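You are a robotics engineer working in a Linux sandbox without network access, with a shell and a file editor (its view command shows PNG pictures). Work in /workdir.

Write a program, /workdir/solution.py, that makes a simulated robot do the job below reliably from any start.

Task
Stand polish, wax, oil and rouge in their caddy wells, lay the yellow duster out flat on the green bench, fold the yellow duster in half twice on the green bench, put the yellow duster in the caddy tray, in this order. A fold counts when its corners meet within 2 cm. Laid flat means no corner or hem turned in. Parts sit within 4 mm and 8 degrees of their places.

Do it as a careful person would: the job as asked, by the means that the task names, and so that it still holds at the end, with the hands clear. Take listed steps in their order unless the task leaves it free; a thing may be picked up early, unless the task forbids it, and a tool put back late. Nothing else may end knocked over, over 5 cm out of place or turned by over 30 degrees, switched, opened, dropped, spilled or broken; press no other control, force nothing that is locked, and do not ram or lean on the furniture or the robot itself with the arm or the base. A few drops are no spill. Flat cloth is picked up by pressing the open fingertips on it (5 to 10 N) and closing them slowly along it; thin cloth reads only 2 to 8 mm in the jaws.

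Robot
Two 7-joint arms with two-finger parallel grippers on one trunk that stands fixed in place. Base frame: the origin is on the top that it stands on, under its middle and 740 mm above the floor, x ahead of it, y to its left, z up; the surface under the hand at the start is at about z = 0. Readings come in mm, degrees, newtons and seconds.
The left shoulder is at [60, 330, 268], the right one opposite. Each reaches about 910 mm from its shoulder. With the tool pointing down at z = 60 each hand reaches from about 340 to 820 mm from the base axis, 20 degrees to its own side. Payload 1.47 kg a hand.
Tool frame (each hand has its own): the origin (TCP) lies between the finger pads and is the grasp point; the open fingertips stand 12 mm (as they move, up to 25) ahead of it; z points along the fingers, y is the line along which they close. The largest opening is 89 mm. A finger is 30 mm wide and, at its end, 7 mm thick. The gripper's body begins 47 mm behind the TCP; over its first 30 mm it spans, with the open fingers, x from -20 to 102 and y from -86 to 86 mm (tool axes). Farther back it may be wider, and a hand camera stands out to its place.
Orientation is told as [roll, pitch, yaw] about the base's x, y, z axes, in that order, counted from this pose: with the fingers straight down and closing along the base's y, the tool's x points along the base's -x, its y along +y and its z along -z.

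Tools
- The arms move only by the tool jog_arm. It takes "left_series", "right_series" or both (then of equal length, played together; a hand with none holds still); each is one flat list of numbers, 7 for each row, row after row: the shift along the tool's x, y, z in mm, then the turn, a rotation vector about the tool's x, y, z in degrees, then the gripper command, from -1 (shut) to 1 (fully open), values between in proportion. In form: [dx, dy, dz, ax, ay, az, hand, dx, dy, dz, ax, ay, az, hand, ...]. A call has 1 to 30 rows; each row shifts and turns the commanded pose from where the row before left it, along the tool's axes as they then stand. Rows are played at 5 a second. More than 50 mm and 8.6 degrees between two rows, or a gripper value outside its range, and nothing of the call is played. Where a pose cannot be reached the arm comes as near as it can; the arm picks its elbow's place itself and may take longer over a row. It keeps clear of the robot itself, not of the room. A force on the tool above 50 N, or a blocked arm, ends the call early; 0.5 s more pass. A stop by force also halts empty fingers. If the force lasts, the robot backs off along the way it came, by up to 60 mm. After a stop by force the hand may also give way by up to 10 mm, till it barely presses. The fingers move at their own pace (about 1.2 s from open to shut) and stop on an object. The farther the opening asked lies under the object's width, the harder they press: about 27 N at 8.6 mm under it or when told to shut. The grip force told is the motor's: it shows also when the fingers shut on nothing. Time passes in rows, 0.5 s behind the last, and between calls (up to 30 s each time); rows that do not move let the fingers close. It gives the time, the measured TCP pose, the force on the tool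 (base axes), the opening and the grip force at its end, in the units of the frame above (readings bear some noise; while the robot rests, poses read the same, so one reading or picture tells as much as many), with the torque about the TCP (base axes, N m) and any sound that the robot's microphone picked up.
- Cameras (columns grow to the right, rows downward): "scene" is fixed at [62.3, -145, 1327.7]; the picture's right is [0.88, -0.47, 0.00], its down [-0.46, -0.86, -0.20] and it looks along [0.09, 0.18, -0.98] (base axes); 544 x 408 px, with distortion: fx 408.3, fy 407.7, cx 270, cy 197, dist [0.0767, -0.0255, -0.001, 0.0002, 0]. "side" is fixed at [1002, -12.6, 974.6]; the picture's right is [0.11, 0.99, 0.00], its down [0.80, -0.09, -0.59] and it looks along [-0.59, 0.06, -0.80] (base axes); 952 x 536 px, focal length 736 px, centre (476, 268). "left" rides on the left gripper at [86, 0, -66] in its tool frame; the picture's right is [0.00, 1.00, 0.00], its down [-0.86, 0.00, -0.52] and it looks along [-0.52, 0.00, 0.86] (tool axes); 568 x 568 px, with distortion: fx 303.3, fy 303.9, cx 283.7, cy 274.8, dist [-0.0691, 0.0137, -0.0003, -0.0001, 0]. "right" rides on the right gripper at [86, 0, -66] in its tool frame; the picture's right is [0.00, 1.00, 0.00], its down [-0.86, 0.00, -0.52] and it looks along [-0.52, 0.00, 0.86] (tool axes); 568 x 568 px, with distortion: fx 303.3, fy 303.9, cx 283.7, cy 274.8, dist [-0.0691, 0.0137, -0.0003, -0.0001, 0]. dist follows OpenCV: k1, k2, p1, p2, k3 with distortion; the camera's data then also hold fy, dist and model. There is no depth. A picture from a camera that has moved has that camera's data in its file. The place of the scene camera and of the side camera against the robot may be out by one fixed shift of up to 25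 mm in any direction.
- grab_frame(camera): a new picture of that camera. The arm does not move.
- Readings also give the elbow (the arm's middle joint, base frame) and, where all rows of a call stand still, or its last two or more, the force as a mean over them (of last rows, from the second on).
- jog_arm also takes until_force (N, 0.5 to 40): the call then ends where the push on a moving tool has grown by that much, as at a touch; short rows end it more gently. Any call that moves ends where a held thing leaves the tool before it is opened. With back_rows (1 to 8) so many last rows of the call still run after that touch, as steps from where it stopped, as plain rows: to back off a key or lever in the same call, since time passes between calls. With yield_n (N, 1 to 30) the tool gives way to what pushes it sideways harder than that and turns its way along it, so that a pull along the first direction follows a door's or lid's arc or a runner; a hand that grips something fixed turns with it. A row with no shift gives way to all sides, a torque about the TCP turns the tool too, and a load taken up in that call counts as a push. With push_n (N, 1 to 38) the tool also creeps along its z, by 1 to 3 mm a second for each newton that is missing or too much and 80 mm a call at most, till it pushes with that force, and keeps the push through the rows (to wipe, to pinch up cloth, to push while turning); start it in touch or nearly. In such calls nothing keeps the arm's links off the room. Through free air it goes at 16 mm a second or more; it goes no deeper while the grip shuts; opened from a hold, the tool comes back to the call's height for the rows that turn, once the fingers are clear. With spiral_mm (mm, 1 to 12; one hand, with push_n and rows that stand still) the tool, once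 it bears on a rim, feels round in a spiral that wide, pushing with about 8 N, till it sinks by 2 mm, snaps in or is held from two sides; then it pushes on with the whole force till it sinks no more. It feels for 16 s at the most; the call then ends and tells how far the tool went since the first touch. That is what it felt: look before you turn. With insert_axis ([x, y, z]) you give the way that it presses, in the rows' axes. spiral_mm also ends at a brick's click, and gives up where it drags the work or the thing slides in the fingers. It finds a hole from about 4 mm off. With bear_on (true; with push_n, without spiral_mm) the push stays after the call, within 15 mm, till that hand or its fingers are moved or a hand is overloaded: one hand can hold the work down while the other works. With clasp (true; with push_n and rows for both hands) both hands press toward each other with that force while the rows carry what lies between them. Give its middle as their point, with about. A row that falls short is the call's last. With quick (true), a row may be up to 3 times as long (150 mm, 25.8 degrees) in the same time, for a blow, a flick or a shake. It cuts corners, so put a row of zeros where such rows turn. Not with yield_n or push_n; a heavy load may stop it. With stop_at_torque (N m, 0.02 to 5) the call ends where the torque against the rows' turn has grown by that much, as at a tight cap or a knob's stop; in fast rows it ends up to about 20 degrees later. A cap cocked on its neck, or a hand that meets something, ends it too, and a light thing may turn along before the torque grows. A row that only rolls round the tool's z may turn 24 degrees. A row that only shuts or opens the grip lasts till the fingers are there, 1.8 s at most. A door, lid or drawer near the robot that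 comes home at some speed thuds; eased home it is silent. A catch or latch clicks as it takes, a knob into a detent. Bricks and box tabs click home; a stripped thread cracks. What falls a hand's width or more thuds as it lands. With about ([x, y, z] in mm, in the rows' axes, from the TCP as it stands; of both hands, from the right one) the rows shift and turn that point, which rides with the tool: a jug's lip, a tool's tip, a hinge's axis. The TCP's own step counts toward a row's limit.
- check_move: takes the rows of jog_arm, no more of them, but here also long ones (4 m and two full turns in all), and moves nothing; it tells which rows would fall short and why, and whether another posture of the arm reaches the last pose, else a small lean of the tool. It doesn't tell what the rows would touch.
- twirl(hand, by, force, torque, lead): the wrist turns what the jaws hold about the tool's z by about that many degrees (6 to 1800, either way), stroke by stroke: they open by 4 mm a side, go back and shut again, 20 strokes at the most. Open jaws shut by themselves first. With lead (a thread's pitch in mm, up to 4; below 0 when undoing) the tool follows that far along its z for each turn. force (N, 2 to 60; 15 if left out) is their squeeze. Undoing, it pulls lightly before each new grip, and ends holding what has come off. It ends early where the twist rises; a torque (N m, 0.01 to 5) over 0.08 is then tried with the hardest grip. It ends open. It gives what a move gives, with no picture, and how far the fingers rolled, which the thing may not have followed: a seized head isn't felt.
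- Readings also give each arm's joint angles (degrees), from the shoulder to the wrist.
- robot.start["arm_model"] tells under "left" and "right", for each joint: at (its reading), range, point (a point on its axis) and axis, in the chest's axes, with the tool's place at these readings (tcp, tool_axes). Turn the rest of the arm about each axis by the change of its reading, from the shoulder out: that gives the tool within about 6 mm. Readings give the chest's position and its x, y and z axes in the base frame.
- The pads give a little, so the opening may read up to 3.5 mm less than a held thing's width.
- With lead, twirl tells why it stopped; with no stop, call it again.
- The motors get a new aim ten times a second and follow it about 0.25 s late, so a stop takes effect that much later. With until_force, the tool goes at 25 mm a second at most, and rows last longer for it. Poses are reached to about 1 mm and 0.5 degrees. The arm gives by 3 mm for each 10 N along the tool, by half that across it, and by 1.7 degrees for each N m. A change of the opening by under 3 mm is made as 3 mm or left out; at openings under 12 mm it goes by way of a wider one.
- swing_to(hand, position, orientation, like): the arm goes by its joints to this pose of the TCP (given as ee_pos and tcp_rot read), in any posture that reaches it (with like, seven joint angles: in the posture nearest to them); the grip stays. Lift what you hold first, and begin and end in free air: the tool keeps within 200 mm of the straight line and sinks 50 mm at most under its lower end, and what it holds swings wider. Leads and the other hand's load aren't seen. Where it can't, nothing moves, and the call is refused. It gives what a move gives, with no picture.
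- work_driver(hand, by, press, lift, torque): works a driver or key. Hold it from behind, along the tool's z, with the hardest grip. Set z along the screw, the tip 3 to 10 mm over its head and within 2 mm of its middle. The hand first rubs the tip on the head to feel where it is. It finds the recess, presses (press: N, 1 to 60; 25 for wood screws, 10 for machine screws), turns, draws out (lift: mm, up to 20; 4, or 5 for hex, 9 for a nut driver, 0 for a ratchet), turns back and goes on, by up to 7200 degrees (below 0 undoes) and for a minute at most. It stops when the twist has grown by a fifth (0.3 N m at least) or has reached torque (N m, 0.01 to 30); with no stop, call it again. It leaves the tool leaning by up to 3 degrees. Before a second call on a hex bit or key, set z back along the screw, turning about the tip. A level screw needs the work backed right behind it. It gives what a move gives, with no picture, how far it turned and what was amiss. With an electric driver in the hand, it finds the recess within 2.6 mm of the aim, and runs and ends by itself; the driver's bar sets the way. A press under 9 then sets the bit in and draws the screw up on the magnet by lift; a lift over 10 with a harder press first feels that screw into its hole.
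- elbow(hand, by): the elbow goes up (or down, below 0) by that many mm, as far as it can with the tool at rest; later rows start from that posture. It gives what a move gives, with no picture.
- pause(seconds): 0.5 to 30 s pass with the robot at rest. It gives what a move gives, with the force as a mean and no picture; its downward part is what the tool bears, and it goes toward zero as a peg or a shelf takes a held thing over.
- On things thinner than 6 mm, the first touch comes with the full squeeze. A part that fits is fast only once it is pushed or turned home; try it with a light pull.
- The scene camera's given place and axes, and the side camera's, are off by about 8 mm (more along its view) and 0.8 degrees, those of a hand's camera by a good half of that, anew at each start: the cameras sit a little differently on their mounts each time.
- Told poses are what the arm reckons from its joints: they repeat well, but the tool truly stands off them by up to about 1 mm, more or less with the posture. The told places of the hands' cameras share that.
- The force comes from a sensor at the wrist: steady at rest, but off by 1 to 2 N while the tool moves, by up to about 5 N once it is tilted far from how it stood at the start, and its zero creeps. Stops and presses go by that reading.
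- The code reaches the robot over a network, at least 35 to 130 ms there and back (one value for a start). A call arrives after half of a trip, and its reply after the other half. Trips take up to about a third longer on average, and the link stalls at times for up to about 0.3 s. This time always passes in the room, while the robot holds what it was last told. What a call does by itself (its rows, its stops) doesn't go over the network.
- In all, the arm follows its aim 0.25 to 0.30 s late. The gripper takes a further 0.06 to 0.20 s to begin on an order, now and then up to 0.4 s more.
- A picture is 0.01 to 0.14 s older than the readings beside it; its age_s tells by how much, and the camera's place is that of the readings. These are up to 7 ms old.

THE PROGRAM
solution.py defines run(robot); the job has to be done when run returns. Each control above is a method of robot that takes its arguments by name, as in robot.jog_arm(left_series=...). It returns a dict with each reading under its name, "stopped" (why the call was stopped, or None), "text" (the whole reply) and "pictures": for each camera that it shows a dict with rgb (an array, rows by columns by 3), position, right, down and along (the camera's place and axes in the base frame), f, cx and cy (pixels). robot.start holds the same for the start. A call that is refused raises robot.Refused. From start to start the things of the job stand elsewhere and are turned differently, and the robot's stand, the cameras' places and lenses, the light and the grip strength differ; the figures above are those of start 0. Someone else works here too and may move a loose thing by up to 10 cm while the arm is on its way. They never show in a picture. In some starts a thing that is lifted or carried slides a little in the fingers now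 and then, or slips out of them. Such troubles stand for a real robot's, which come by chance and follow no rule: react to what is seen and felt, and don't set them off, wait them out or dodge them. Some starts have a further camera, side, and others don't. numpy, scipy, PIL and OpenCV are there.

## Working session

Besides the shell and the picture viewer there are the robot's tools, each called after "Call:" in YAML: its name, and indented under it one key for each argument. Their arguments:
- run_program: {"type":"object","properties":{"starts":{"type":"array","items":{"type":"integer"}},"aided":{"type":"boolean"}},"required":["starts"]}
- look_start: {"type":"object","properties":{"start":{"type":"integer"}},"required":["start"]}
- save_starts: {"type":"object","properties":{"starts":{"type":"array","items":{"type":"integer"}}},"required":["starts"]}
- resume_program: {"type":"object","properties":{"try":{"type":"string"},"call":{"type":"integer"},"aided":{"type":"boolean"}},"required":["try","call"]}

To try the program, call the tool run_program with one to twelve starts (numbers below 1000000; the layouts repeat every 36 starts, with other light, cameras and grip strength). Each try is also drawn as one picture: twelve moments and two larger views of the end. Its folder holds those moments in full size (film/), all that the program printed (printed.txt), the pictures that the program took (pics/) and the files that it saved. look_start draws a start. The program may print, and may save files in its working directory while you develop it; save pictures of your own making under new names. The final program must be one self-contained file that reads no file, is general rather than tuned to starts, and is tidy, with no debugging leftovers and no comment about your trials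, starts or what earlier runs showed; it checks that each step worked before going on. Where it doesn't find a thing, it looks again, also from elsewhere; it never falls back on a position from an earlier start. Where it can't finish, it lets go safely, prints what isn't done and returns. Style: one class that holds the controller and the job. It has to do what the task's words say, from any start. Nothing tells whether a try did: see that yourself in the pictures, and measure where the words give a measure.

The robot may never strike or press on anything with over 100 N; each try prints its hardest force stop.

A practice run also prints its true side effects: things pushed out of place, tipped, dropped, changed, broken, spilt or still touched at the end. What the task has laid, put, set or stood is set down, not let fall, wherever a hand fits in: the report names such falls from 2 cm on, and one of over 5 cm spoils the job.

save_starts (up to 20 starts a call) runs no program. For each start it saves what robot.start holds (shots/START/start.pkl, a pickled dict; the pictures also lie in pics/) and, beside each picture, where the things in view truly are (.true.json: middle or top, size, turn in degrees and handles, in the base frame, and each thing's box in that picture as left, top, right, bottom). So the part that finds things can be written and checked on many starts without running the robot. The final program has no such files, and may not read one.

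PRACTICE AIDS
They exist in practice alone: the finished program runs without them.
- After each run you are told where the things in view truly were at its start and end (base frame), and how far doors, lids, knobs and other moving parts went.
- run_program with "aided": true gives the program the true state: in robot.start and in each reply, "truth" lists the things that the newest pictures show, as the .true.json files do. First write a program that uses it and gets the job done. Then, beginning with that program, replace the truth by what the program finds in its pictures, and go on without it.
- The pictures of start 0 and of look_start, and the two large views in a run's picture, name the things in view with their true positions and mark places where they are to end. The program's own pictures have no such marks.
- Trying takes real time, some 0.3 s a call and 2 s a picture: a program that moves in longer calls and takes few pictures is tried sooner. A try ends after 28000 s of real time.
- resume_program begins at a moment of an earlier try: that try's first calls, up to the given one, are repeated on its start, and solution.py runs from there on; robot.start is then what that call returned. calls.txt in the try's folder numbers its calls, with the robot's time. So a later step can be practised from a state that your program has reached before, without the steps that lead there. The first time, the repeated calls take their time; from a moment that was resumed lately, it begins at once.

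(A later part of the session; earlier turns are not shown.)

Call:
run_program:
  starts: [36,37,38,41,43,45,46,47,49,50,51,52]
  aided: true

```text
start 36: the program ran to its end; ended at 880 s after 366 calls; force stops 0; side effects: none; picture: runs/041_start36/film.png
truly, at the start (base frame, mm): small oil bottle middle [512.0, 170.0, 53.0], turned 90.0 degrees; brass polish bottle middle [258.0, 191.0, 57.0], turned 72.0 degrees; wax tin middle [365.0, 142.0, 34.0], turned -80.0 degrees; red rouge bar middle [310.0, 186.0, 44.0], turned 95.0 degrees; yellow duster middle [315.0, -111.0, 21.0], its own corners [[371.0, -63.0, 1.0], [417.0, -174.0, 5.0], [308.0, -81.0, 41.0], [298.0, -28.0, 12.0]], 22% lying open; green bench top [200.0, 195.0, 0.0], turned -90.0 degrees; caddy tray top [429.0, 351.0, 14.0], turned 90.0 degrees; oak polishing caddy middle [400.0, 351.0, 25.0], turned 90.0 degrees; polishing board middle [400.0, 295.0, 5.0], turned 90.0 degrees
truly, at the end (base frame, mm): small oil bottle middle [292.0, 380.0, 58.0], turned -156.0 degrees; brass polish bottle middle [292.0, 266.0, 62.0], turned 172.0 degrees; wax tin middle [292.0, 329.0, 39.0], turned 49.0 degrees; red rouge bar middle [292.0, 436.0, 49.0], turned -91.0 degrees; yellow duster middle [493.0, -40.0, 10.0], its own corners [[475.0, 119.0, 1.0], [436.0, -119.0, 1.0], [500.0, -155.0, 19.0], [504.0, 78.0, 6.0]], 35% lying open; green bench top [200.0, 195.0, 0.0], turned -90.0 degrees; caddy tray top [430.0, 351.0, 14.0], turned 90.0 degrees; polishing board middle [400.0, 295.0, 5.0], turned 90.0 degrees; oak polishing caddy middle [401.0, 351.0, 25.0], turned 90.0 degrees

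start 37: the program ran to its end; ended at 1035 s after 452 calls; force stops 0; side effects: none; picture: runs/041_start37/film.png
truly, at the start (base frame, mm): small oil bottle middle [512.0, 170.0, 53.0], turned 90.0 degrees; brass polish bottle middle [189.0, 266.0, 19.0], turned -92.0 degrees; wax tin middle [370.0, 122.0, 34.0], turned -56.0 degrees; red rouge bar middle [347.0, 201.0, 44.0], turned 137.0 degrees; yellow duster middle [358.0, -112.0, 20.0], its own corners [[397.0, -68.0, 1.0], [484.0, -137.0, 1.0], [281.0, -73.0, 38.0], [268.0, -52.0, 1.0]], 22% lying open; green bench top [200.0, 195.0, 0.0], turned -90.0 degrees; caddy tray top [429.0, 351.0, 14.0], turned 90.0 degrees; polishing board middle [400.0, 295.0, 5.0], turned 90.0 degrees; oak polishing caddy middle [400.0, 351.0, 25.0], turned 90.0 degrees
truly, at the end (base frame, mm): small oil bottle middle [291.0, 380.0, 58.0], turned -130.0 degrees; brass polish bottle middle [292.0, 265.0, 62.0], turned -23.0 degrees; wax tin middle [291.0, 328.0, 39.0], turned 73.0 degrees; red rouge bar middle [291.0, 434.0, 49.0], turned -90.0 degrees; yellow duster middle [494.0, -88.0, 3.0], its own corners [[562.0, 81.0, 2.0], [576.0, -235.0, 1.0], [568.0, -258.0, 2.0], [565.0, 78.0, 1.0]], 50% lying open; green bench top [200.0, 195.0, 0.0], turned -90.0 degrees; caddy tray top [429.0, 350.0, 14.0], turned 90.0 degrees

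start 38: the program ran to its end; ended at 1105 s after 532 calls; force stops 0; side effects: none; picture: runs/041_start38/film.png
truly, at the start (base frame, mm): small oil bottle middle [512.0, 170.0, 53.0], turned 90.0 degrees; brass polish bottle middle [265.0, 141.0, 57.0], turned -102.0 degrees; wax tin middle [391.0, 175.0, 34.0], turned 163.0 degrees; red rouge bar middle [255.0, 199.0, 44.0], turned -48.0 degrees; yellow duster middle [359.0, -45.0, 24.0], its own corners [[392.0, 4.0, 1.0], [470.0, -76.0, 1.0], [328.0, -20.0, 64.0], [330.0, 35.0, 1.0]], 21% lying open; green bench top [200.0, 195.0, 0.0], turned -90.0 degrees; caddy tray top [429.0, 351.0, 14.0], turned 90.0 degrees; oak polishing caddy middle [400.0, 351.0, 25.0], turned 90.0 degrees; polishing board middle [400.0, 295.0, 5.0], turned 90.0 degrees
truly, at the end (base frame, mm): small oil bottle middle [290.0, 380.0, 58.0], turned -169.0 degrees; brass polish bottle middle [292.0, 265.0, 62.0], turned 35.0 degrees; wax tin middle [292.0, 328.0, 39.0], turned -37.0 degrees; red rouge bar middle [292.0, 435.0, 49.0], turned 90.0 degrees; yellow duster middle [386.0, -316.0, 21.0], its own corners [[445.0, -259.0, 1.0], [312.0, -242.0, 12.0], [317.0, -318.0, 12.0], [419.0, -360.0, 18.0]], 16% lying open; green bench top [200.0, 195.0, 0.0], turned -90.0 degrees; caddy tray top [429.0, 351.0, 14.0], turned 90.0 degrees; oak polishing caddy middle [400.0, 351.0, 25.0], turned 90.0 degrees; polishing board middle [400.0, 295.0, 5.0], turned 90.0 degrees

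start 41: the program ran to its end; ended at 922 s after 374 calls; force stops 0; side effects: duster on the floor; picture: runs/041_start41/film.png
truly, at the start (base frame, mm): small oil bottle middle [512.0, 120.0, 53.0], turned 90.0 degrees; brass polish bottle middle [262.0, 148.0, 57.0], turned -36.0 degrees; wax tin middle [363.0, 139.0, 34.0], turned -15.0 degrees; red rouge bar middle [456.0, 94.0, 44.0], turned -45.0 degrees; yellow duster middle [333.0, -62.0, 22.0], its own corners [[355.0, -3.0, 1.0], [451.0, -48.0, 1.0], [312.0, -40.0, 55.0], [294.0, -10.0, 5.0]], 21% lying open; green bench top [200.0, 145.0, 0.0], turned -90.0 degrees; caddy tray top [429.0, 301.0, 14.0], turned 90.0 degrees; oak polishing caddy middle [400.0, 301.0, 25.0], turned 90.0 degrees; polishing board middle [400.0, 245.0, 5.0], turned 90.0 degrees
truly, at the end (base frame, mm): small oil bottle middle [285.0, 325.0, 58.0], turned -180.0 degrees; brass polish bottle middle [287.0, 210.0, 62.0], turned 142.0 degrees; wax tin middle [285.0, 271.0, 39.0], turned 170.0 degrees; red rouge bar middle [284.0, 380.0, 49.0], turned 91.0 degrees; yellow duster middle [596.0, -228.0, -728.0], its own corners [[640.0, -426.0, -738.0], [611.0, -204.0, -704.0], [611.0, -19.0, -739.0], [642.0, -322.0, -739.0]], 25% lying open; green bench top [200.0, 145.0, 0.0], turned -90.0 degrees; caddy tray top [423.0, 297.0, 14.0], turned 91.0 degrees

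start 43: the program ran to its end; ended at 990 s after 433 calls; force stops 0; side effects: none; picture: runs/041_start43/film.png
truly, at the start (base frame, mm): small oil bottle middle [512.0, 170.0, 53.0], turned 90.0 degrees; brass polish bottle middle [188.0, 167.0, 19.0], turned 90.0 degrees; wax tin middle [393.0, 150.0, 34.0], turned -91.0 degrees; red rouge bar middle [557.0, 70.0, 12.0], turned 16.0 degrees; yellow duster middle [321.0, -2.0, 22.0], its own corners [[361.0, 69.0, 1.0], [436.0, -28.0, 1.0], [321.0, 25.0, 50.0], [280.0, 83.0, 1.0]], 22% lying open; green bench top [200.0, 195.0, 0.0], turned -90.0 degrees; caddy tray top [429.0, 351.0, 14.0], turned 90.0 degrees; oak polishing caddy middle [400.0, 351.0, 25.0], turned 90.0 degrees; polishing board middle [400.0, 295.0, 5.0], turned 90.0 degrees
truly, at the end (base frame, mm): small oil bottle middle [292.0, 380.0, 58.0], turned 174.0 degrees; brass polish bottle middle [291.0, 264.0, 62.0], turned 170.0 degrees; wax tin middle [291.0, 327.0, 39.0], turned 62.0 degrees; red rouge bar middle [291.0, 435.0, 49.0], turned 90.0 degrees; yellow duster middle [517.0, -83.0, -15.0], its own corners [[605.0, -250.0, -98.0], [612.0, 79.0, -99.0], [364.0, 84.0, 1.0], [395.0, -215.0, 34.0]], 70% lying open; green bench top [200.0, 195.0, 0.0], turned -90.0 degrees; caddy tray top [429.0, 350.0, 14.0], turned 90.0 degrees; polishing board middle [400.0, 295.0, 5.0], turned 90.0 degrees; oak polishing caddy middle [400.0, 350.0, 25.0], turned 90.0 degrees

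start 45: the program ran to its end; ended at 1042 s after 436 calls; force stops 0; side effects: none; picture: runs/041_start45/film.png
truly, at the start (base frame, mm): small oil bottle middle [512.0, 170.0, 53.0], turned 90.0 degrees; brass polish bottle middle [312.0, 166.0, 57.0], turned 8.0 degrees; wax tin middle [378.0, 155.0, 34.0], turned -71.0 degrees; red rouge bar middle [471.0, 59.0, 18.0], turned -5.0 degrees; yellow duster middle [329.0, -42.0, 20.0], its own corners [[359.0, 6.0, 1.0], [437.0, -60.0, 3.0], [260.0, -39.0, 41.0], [250.0, 32.0, 1.0]], 20% lying open; green bench top [200.0, 195.0, 0.0], turned -90.0 degrees; caddy tray top [429.0, 351.0, 14.0], turned 90.0 degrees; oak polishing caddy middle [400.0, 351.0, 25.0], turned 90.0 degrees; polishing board middle [400.0, 295.0, 5.0], turned 90.0 degrees
truly, at the end (base frame, mm): small oil bottle middle [282.0, 374.0, 58.0], turned -151.0 degrees; brass polish bottle middle [289.0, 260.0, 62.0], turned 138.0 degrees; wax tin middle [283.0, 322.0, 39.0], turned 37.0 degrees; red rouge bar middle [278.0, 428.0, 49.0], turned 94.0 degrees; yellow duster middle [419.0, 348.0, 18.0], its own corners [[335.0, 279.0, 15.0], [333.0, 283.0, 22.0], [327.0, 283.0, 19.0], [329.0, 284.0, 15.0]], 26% lying open; green bench top [200.0, 195.0, 0.0], turned -90.0 degrees; caddy tray top [421.0, 352.0, 14.0], turned 93.0 degrees

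start 46: the program ran to its end; ended at 1032 s after 455 calls; force stops 0; side effects: none; picture: runs/041_start46/film.png
truly, at the start (base frame, mm): small oil bottle middle [512.0, 170.0, 53.0], turned 90.0 degrees; brass polish bottle middle [333.0, 182.0, 57.0], turned -152.0 degrees; wax tin middle [446.0, 186.0, 34.0], turned 157.0 degrees; red rouge bar middle [549.0, 156.0, 44.0], turned 97.0 degrees; yellow duster middle [425.0, -92.0, 20.0], its own corners [[469.0, -33.0, 1.0], [538.0, -111.0, 1.0], [407.0, -52.0, 45.0], [355.0, -10.0, 1.0]], 21% lying open; green bench top [200.0, 195.0, 0.0], turned -90.0 degrees; caddy tray top [429.0, 351.0, 14.0], turned 90.0 degrees; oak polishing caddy middle [400.0, 351.0, 25.0], turned 90.0 degrees; polishing board middle [400.0, 295.0, 5.0], turned 90.0 degrees
truly, at the end (base frame, mm): small oil bottle middle [290.0, 381.0, 58.0], turned -147.0 degrees; brass polish bottle middle [291.0, 266.0, 62.0], turned -34.0 degrees; wax tin middle [290.0, 329.0, 39.0], turned 125.0 degrees; red rouge bar middle [290.0, 435.0, 49.0], turned -90.0 degrees; yellow duster middle [491.0, -76.0, 4.0], its own corners [[413.0, -242.0, 1.0], [416.0, 92.0, 3.0], [434.0, 94.0, 3.0], [461.0, -212.0, 4.0]], 42% lying open; green bench top [200.0, 195.0, 0.0], turned -90.0 degrees; caddy tray top [429.0, 351.0, 14.0], turned 90.0 degrees; polishing board middle [400.0, 295.0, 5.0], turned 90.0 degrees; oak polishing caddy middle [400.0, 351.0, 25.0], turned 90.0 degrees

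start 47: the program ran to its end; ended at 942 s after 367 calls; force stops 0; side effects: none; picture: runs/041_start47/film.png
truly, at the start (base frame, mm): small oil bottle middle [512.0, 170.0, 53.0], turned 90.0 degrees; brass polish bottle middle [450.0, 175.0, 57.0], turned 58.0 degrees; wax tin middle [289.0, 186.0, 34.0], turned 74.0 degrees; red rouge bar middle [337.0, 64.0, 12.0], turned -177.0 degrees; yellow duster middle [321.0, -68.0, 22.0], its own corners [[356.0, -28.0, 1.0], [443.0, -89.0, 2.0], [274.0, -27.0, 47.0], [204.0, -7.0, 1.0]], 23% lying open; green bench top [200.0, 195.0, 0.0], turned -90.0 degrees; caddy tray top [429.0, 351.0, 14.0], turned 90.0 degrees; polishing board middle [400.0, 295.0, 5.0], turned 90.0 degrees; oak polishing caddy middle [400.0, 351.0, 25.0], turned 90.0 degrees
truly, at the end (base frame, mm): small oil bottle middle [287.0, 373.0, 58.0], turned -168.0 degrees; brass polish bottle middle [290.0, 259.0, 62.0], turned 163.0 degrees; wax tin middle [289.0, 322.0, 39.0], turned -112.0 degrees; red rouge bar middle [287.0, 429.0, 49.0], turned -89.0 degrees; yellow duster middle [428.0, -84.0, 3.0], its own corners [[517.0, 86.0, 2.0], [299.0, 56.0, 1.0], [279.0, -257.0, 1.0], [503.0, -233.0, 13.0]], 80% lying open; green bench top [200.0, 195.0, 0.0], turned -90.0 degrees; caddy tray top [426.0, 347.0, 14.0], turned 91.0 degrees; polishing board middle [400.0, 295.0, 5.0], turned 90.0 degrees; oak polishing caddy middle [397.0, 346.0, 25.0], turned 91.0 degrees

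start 49: the program ran to its end; ended at 896 s after 355 calls; force stops 0; side effects: none; picture: runs/041_start49/film.png
truly, at the start (base frame, mm): small oil bottle middle [512.0, 170.0, 53.0], turned 90.0 degrees; brass polish bottle middle [366.0, 156.0, 57.0], turned -159.0 degrees; wax tin middle [533.0, 103.0, 30.0], turned -108.0 degrees; red rouge bar middle [438.0, 134.0, 44.0], turned -45.0 degrees; yellow duster middle [378.0, -71.0, 21.0], its own corners [[414.0, -21.0, 2.0], [493.0, -63.0, 1.0], [342.0, -51.0, 44.0], [289.0, -4.0, 1.0]], 22% lying open; green bench top [200.0, 195.0, 0.0], turned -90.0 degrees; caddy tray top [429.0, 351.0, 14.0], turned 90.0 degrees; oak polishing caddy middle [400.0, 351.0, 25.0], turned 90.0 degrees; polishing board middle [400.0, 295.0, 5.0], turned 90.0 degrees
truly, at the end (base frame, mm): small oil bottle middle [284.0, 382.0, 58.0], turned 177.0 degrees; brass polish bottle middle [282.0, 268.0, 62.0], turned -46.0 degrees; wax tin middle [282.0, 330.0, 39.0], turned 35.0 degrees; red rouge bar middle [285.0, 437.0, 49.0], turned 89.0 degrees; yellow duster middle [443.0, -80.0, 5.0], its own corners [[498.0, -243.0, 3.0], [511.0, 86.0, 5.0], [299.0, 76.0, 1.0], [331.0, -254.0, 8.0]], 71% lying open; green bench top [200.0, 195.0, 0.0], turned -90.0 degrees; caddy tray top [422.0, 350.0, 14.0], turned 89.0 degrees; polishing board middle [400.0, 295.0, 5.0], turned 90.0 degrees; oak polishing caddy middle [393.0, 350.0, 25.0], turned 89.0 degrees

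start 50: the program ran to its end; ended at 1250 s after 545 calls; force stops 0; side effects: none; picture: runs/041_start50/film.png
truly, at the start (base frame, mm): small oil bottle middle [512.0, 120.0, 53.0], turned 90.0 degrees; brass polish bottle middle [358.0, 101.0, 57.0], turned -39.0 degrees; wax tin middle [450.0, 146.0, 34.0], turned -169.0 degrees; red rouge bar middle [497.0, 13.0, 12.0], turned 159.0 degrees; yellow duster middle [313.0, -73.0, 21.0], its own corners [[345.0, -22.0, 1.0], [430.0, -95.0, 1.0], [306.0, -44.0, 44.0], [211.0, 33.0, 6.0]], 23% lying open; green bench top [200.0, 145.0, 0.0], turned -90.0 degrees; caddy tray top [429.0, 301.0, 14.0], turned 90.0 degrees; polishing board middle [400.0, 245.0, 5.0], turned 90.0 degrees; oak polishing caddy middle [400.0, 301.0, 25.0], turned 90.0 degrees
truly, at the end (base frame, mm): small oil bottle middle [286.0, 339.0, 58.0], turned -125.0 degrees; brass polish bottle middle [296.0, 223.0, 62.0], turned 102.0 degrees; wax tin middle [291.0, 287.0, 39.0], turned -67.0 degrees; red rouge bar middle [281.0, 393.0, 49.0], turned -85.0 degrees; yellow duster middle [456.0, -121.0, 6.0], its own corners [[302.0, 17.0, 12.0], [339.0, -284.0, 10.0], [495.0, -280.0, 10.0], [512.0, 50.0, 1.0]], 67% lying open; green bench top [200.0, 145.0, 0.0], turned -90.0 degrees; caddy tray top [426.0, 320.0, 14.0], turned 95.0 degrees; polishing board middle [400.0, 245.0, 5.0], turned 90.0 degrees; oak polishing caddy middle [398.0, 317.0, 25.0], turned 95.0 degrees

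start 51: the program ran to its end; ended at 1019 s after 418 calls; force stops 0; side effects: none; picture: runs/041_start51/film.png
truly, at the start (base frame, mm): small oil bottle middle [512.0, 170.0, 53.0], turned 90.0 degrees; brass polish bottle middle [285.0, 143.0, 57.0], turned 84.0 degrees; wax tin middle [384.0, 145.0, 34.0], turned 14.0 degrees; red rouge bar middle [447.0, 135.0, 44.0], turned 71.0 degrees; yellow duster middle [334.0, -107.0, 22.0], its own corners [[373.0, -59.0, 1.0], [444.0, -151.0, 4.0], [326.0, -74.0, 48.0], [310.0, -32.0, 1.0]], 21% lying open; green bench top [200.0, 195.0, 0.0], turned -90.0 degrees; caddy tray top [429.0, 351.0, 14.0], turned 90.0 degrees; oak polishing caddy middle [400.0, 351.0, 25.0], turned 90.0 degrees; polishing board middle [400.0, 295.0, 5.0], turned 90.0 degrees
truly, at the end (base frame, mm): small oil bottle middle [288.0, 372.0, 58.0], turned 169.0 degrees; brass polish bottle middle [288.0, 257.0, 62.0], turned -157.0 degrees; wax tin middle [287.0, 319.0, 39.0], turned 101.0 degrees; red rouge bar middle [285.0, 426.0, 49.0], turned 91.0 degrees; yellow duster middle [505.0, -52.0, 6.0], its own corners [[635.0, -57.0, 5.0], [569.0, 59.0, 2.0], [552.0, 64.0, 5.0], [616.0, -131.0, 10.0]], 35% lying open; green bench top [200.0, 195.0, 0.0], turned -90.0 degrees; caddy tray top [426.0, 344.0, 14.0], turned 91.0 degrees; polishing board middle [400.0, 295.0, 5.0], turned 90.0 degrees; oak polishing caddy middle [397.0, 344.0, 25.0], turned 91.0 degrees

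start 52: the program ran to its end; ended at 472 s after 222 calls; force stops 0; side effects: duster on the floor; picture: runs/041_start52/film.png
truly, at the start (base frame, mm): small oil bottle middle [512.0, 170.0, 53.0], turned 90.0 degrees; brass polish bottle middle [262.0, 147.0, 57.0], turned 59.0 degrees; wax tin middle [377.0, 197.0, 34.0], turned -95.0 degrees; red rouge bar middle [487.0, 70.0, 12.0], turned -166.0 degrees; yellow duster middle [396.0, -53.0, 20.0], its own corners [[435.0, -5.0, 1.0], [504.0, -101.0, 1.0], [390.0, -11.0, 38.0], [333.0, 52.0, 1.0]], 23% lying open; green bench top [200.0, 195.0, 0.0], turned -90.0 degrees; caddy tray top [429.0, 351.0, 14.0], turned 90.0 degrees; oak polishing caddy middle [400.0, 351.0, 25.0], turned 90.0 degrees; polishing board middle [400.0, 295.0, 5.0], turned 90.0 degrees
truly, at the end (base frame, mm): small oil bottle middle [290.0, 380.0, 58.0], turned -150.0 degrees; brass polish bottle middle [290.0, 265.0, 62.0], turned -176.0 degrees; wax tin middle [290.0, 328.0, 39.0], turned 92.0 degrees; red rouge bar middle [291.0, 435.0, 49.0], turned -90.0 degrees; yellow duster middle [593.0, -80.0, -734.0], its own corners [[487.0, 75.0, -739.0], [519.0, -246.0, -739.0], [706.0, -230.0, -732.0], [620.0, 70.0, -737.0]], 60% lying open; green bench top [200.0, 195.0, 0.0], turned -90.0 degrees; caddy tray top [429.0, 351.0, 14.0], turned 90.0 degrees
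```

```bash
cd /workdir; ls runs | grep 041; MAX=1500 python3 dev/seq.py 041 36 37 38 41 | head -150
```

```text
041_start36
041_start37
041_start38
041_start41
041_start43
041_start45
041_start46
041_start47
041_start49
041_start50
041_start51
041_start52
== 36 bench@91/360r |93:l22 D p6 |105:l32 n56w44 p8/7 s253 |117:l46 n84w44 p8/2 s237 |131:l72 NEARn88w44 p2/2 s215O |147:l77 |155:h100[1,1,8,1] FLAT p3/2 |169:F1(4,9) [[0.7,2.9,6.3,6.4]b3.4w4.1 
    F2[60,10,12] p6/6 [3.2,3.2] H(lift_off stopped in row 2 (left hand): the h) |182:F1(6,9) [[0.1,3.3,-18.6,3.5]b3.3w14.0 H(the duster's corners do not meet) |186:l49 NEARn91w44 p6/3 s226 |199:l29 f104w44 p2/7 s305 |211:l47 n128w52 p3/4 s199 |223:l67 n99w44 p2/2 s293 |236:l70 NEARn98w44 p2/3 s230O |252:l70 |262:h100[1,1,1,1] FLAT p3/2 |276:F1(2,2) [[1.0,2.9,5.8,9.0]b3.6w4.1 
    F2[63,10,12] p5/6 [4.8,6.0] |294:F2(32) [[-8.3,4.1,5.3,12.3]b9.0w6.6 H(ignored the duster's corners do not meet) p4 |319:ST(34) [[-2.1,-1.0,1.1,10.2]b12.1w10.3 H(the duster's corners do not meet) |324:l27 |327:l27 D p4 |342:l23 D p8 |355:l26 n102w44 p9/5 s205
== 37 bench@127/455r |129:l22 D p8 |141:l34 n110w52 p4/6 s308 |155:l45 n39w52 p13/3 s271 |167:l67 LEFTn10w52 p3/3 s262O |181:l43 |189:h82 |197:h85 LEFTn0w52 p4/10 s231O |211:l57 |219:h98[3,5,-10,7] |227:h99[3,6,1,7] FLAT p2/3 |241:F1(3,10) [[1.8,1.9,3.3,4.3]b3.0w5.2 
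    F2[60,10,12] p7/6 [6.3,3.3] |259:F2(23) [[-3.3,1.5,4.7,6.2]b4.8w4.4 p6 |284:ST(24) [[-1.8,1.3,2.6,11.6]b7.5w7.0 H(the duster's corners do not meet) |289:l27 |292:l27 D p2 |307:l33 n74w44 p10/4 s364 |322:l53 n125w52 p8/3 s234 |334:l60 n94w44 p3/0 H(r) |346:l62 NEARn91w52 p8/3 s215O |360:l53 |368:h91 |376:h92 LEFTn-5w44 p3/7 s239O |390:l66 |398:h100[1,1,1,10] FLAT p3/3 |411:F1(2,7) [[1.2,1.5,6.0,6.6]b3.7w4.2 
    F2[63,10,12] p8/6 [4.1,3.3] H(lift_off stopped in row 2 (right hand): the ) |424:F1(3,19) [[0.3,0.5,-1.6,7.4]b7.4w7.6 
    F2[57,10,12] p13/6 [13.3,3.0] H(lift_off stopped in row 2 (right hand): the ) |437:F1(4,19) [[1.1,1.3,-3.9,10.7]b7.1w9.7 
    F2[63,10,12] p13/3 [12.9,3.3] H(lift_off stopped in row 2 (left hand): the h) |450:F1(4,24) [[-3.2,0.9,-11.5,10.5]b6.3w12.5 H(the duster's corners do not meet)
== 38 bench@87/320r |89:l21 D p11 |102:l36 n38w44 p8/3 s184 |115:l67 LEFTn1w44 p8/8 s255O |128:l62 |136:h98[1,1,1,1] |144:h99[1,1,1,1] NEARn90w44 p2/2 s238O |158:l77 |166:h100[5,1,1,1] FLAT p2/2 |179:F1(3,6) [[1.5,2.9,5.0,5.5]b2.9w4.5 
    F2[63,10,12] p6/8 [4.8,7.1] |197:F2(25) [[-4.7,-1.8,7.7,11.2]b8.3w8.2 H(ignored the duster's corners do not meet) p5 |222:ST(23) [[-3.8,-0.3,1.1,7.1]b6.0w5.6 STOWED bench@225/1321r |228:l26 |231:l26 D p7 |246:l37 n84w44 H(the left hand fell short) |253:l37 n70w52 H(the left hand fell short) |260:l37 n57w52 H(the left hand fell short) |267:l37 n85w44 H(the left hand fell short) |274:l37 n93w52 H(the left hand fell short) |281:l37 D p3 H(the right hand fell short) |298:l27 n48w52 H(stopped in row 12 (left hand): the arm was b) |305:l27 n49w44 H(stopped in row 12 (left hand): the arm was b) |312:l27 n48w44 H(stopped in row 12 (left hand): the arm was b) |319:l27 n48w52 H(stopped in row 12 (left hand): the arm was b) |326:l27 n48w52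 H(stopped in row 12 (left hand): the arm was b) |333:l27 D p3 H(the right hand fell short) |350:l17 D p9 H(the right hand fell short) |367:l20 D p3 H(the right hand fell short) |384:l17 D p8 H(the right hand fell short) |401:l17 D p3 H(the right hand fell short) |418:l18 n75w52 H(the left hand fell short) |425:l18 n76w44 H(the left hand fell short) |432:l18 n75w52 H(the left hand fell short) |439:l18 n76w52 H(the left hand fell short) |446:l18 n75w44 H(the left hand fell short) |453:l18 D p2 H(the right hand fell short) |
== 41 bench@88/373r |90:l21 D p8 |103:l25 n65w44 p4/7 s265 |116:l45 f53w52 p7/3 s343 |130:l34 f55w44 p6/9 s256 |143:l29 f83w52 p12/8 s258 |155:l30 f87w44 p6/14 s267 |167:l53 n83w52 p7/2 s235 |180:l74 n86w44 p4/2 s230 |193:l61 NEARn81w52 p5/2 s244 |206:l69 NEARn79w44 p10/8 s231 |219:l54 NEARn100w52 p9/6 s210O |233:l39 |242:h76 |251:h90 LEFTn0w44 p7/6 s245O |265:l72 |273:h99[3,1,6,9] LEFTn0w44 p6/2 s247O |287:l72 |295:h100[1,9,2,1] NEARn89w44 p5/2 s242O |308:l74 |316:h100[2,1,8,10] LEFTn1w44 p7/7 H(r) |329:l90 LEFTn7w52 p4/2 s243O |343:l25 |345:l25 |347:l25 H(the duster is nowhere to be seen) |351:l25 |353:l25 |355:l25 H(the duster is nowhere to be seen) |359:l25 |361:l25 |363:l25 H(the duster is nowhere to be seen) |367:l25 |369:l25 |372:l25 H(the duster is nowhere to be seen) H(the duster would not lie flat)
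```

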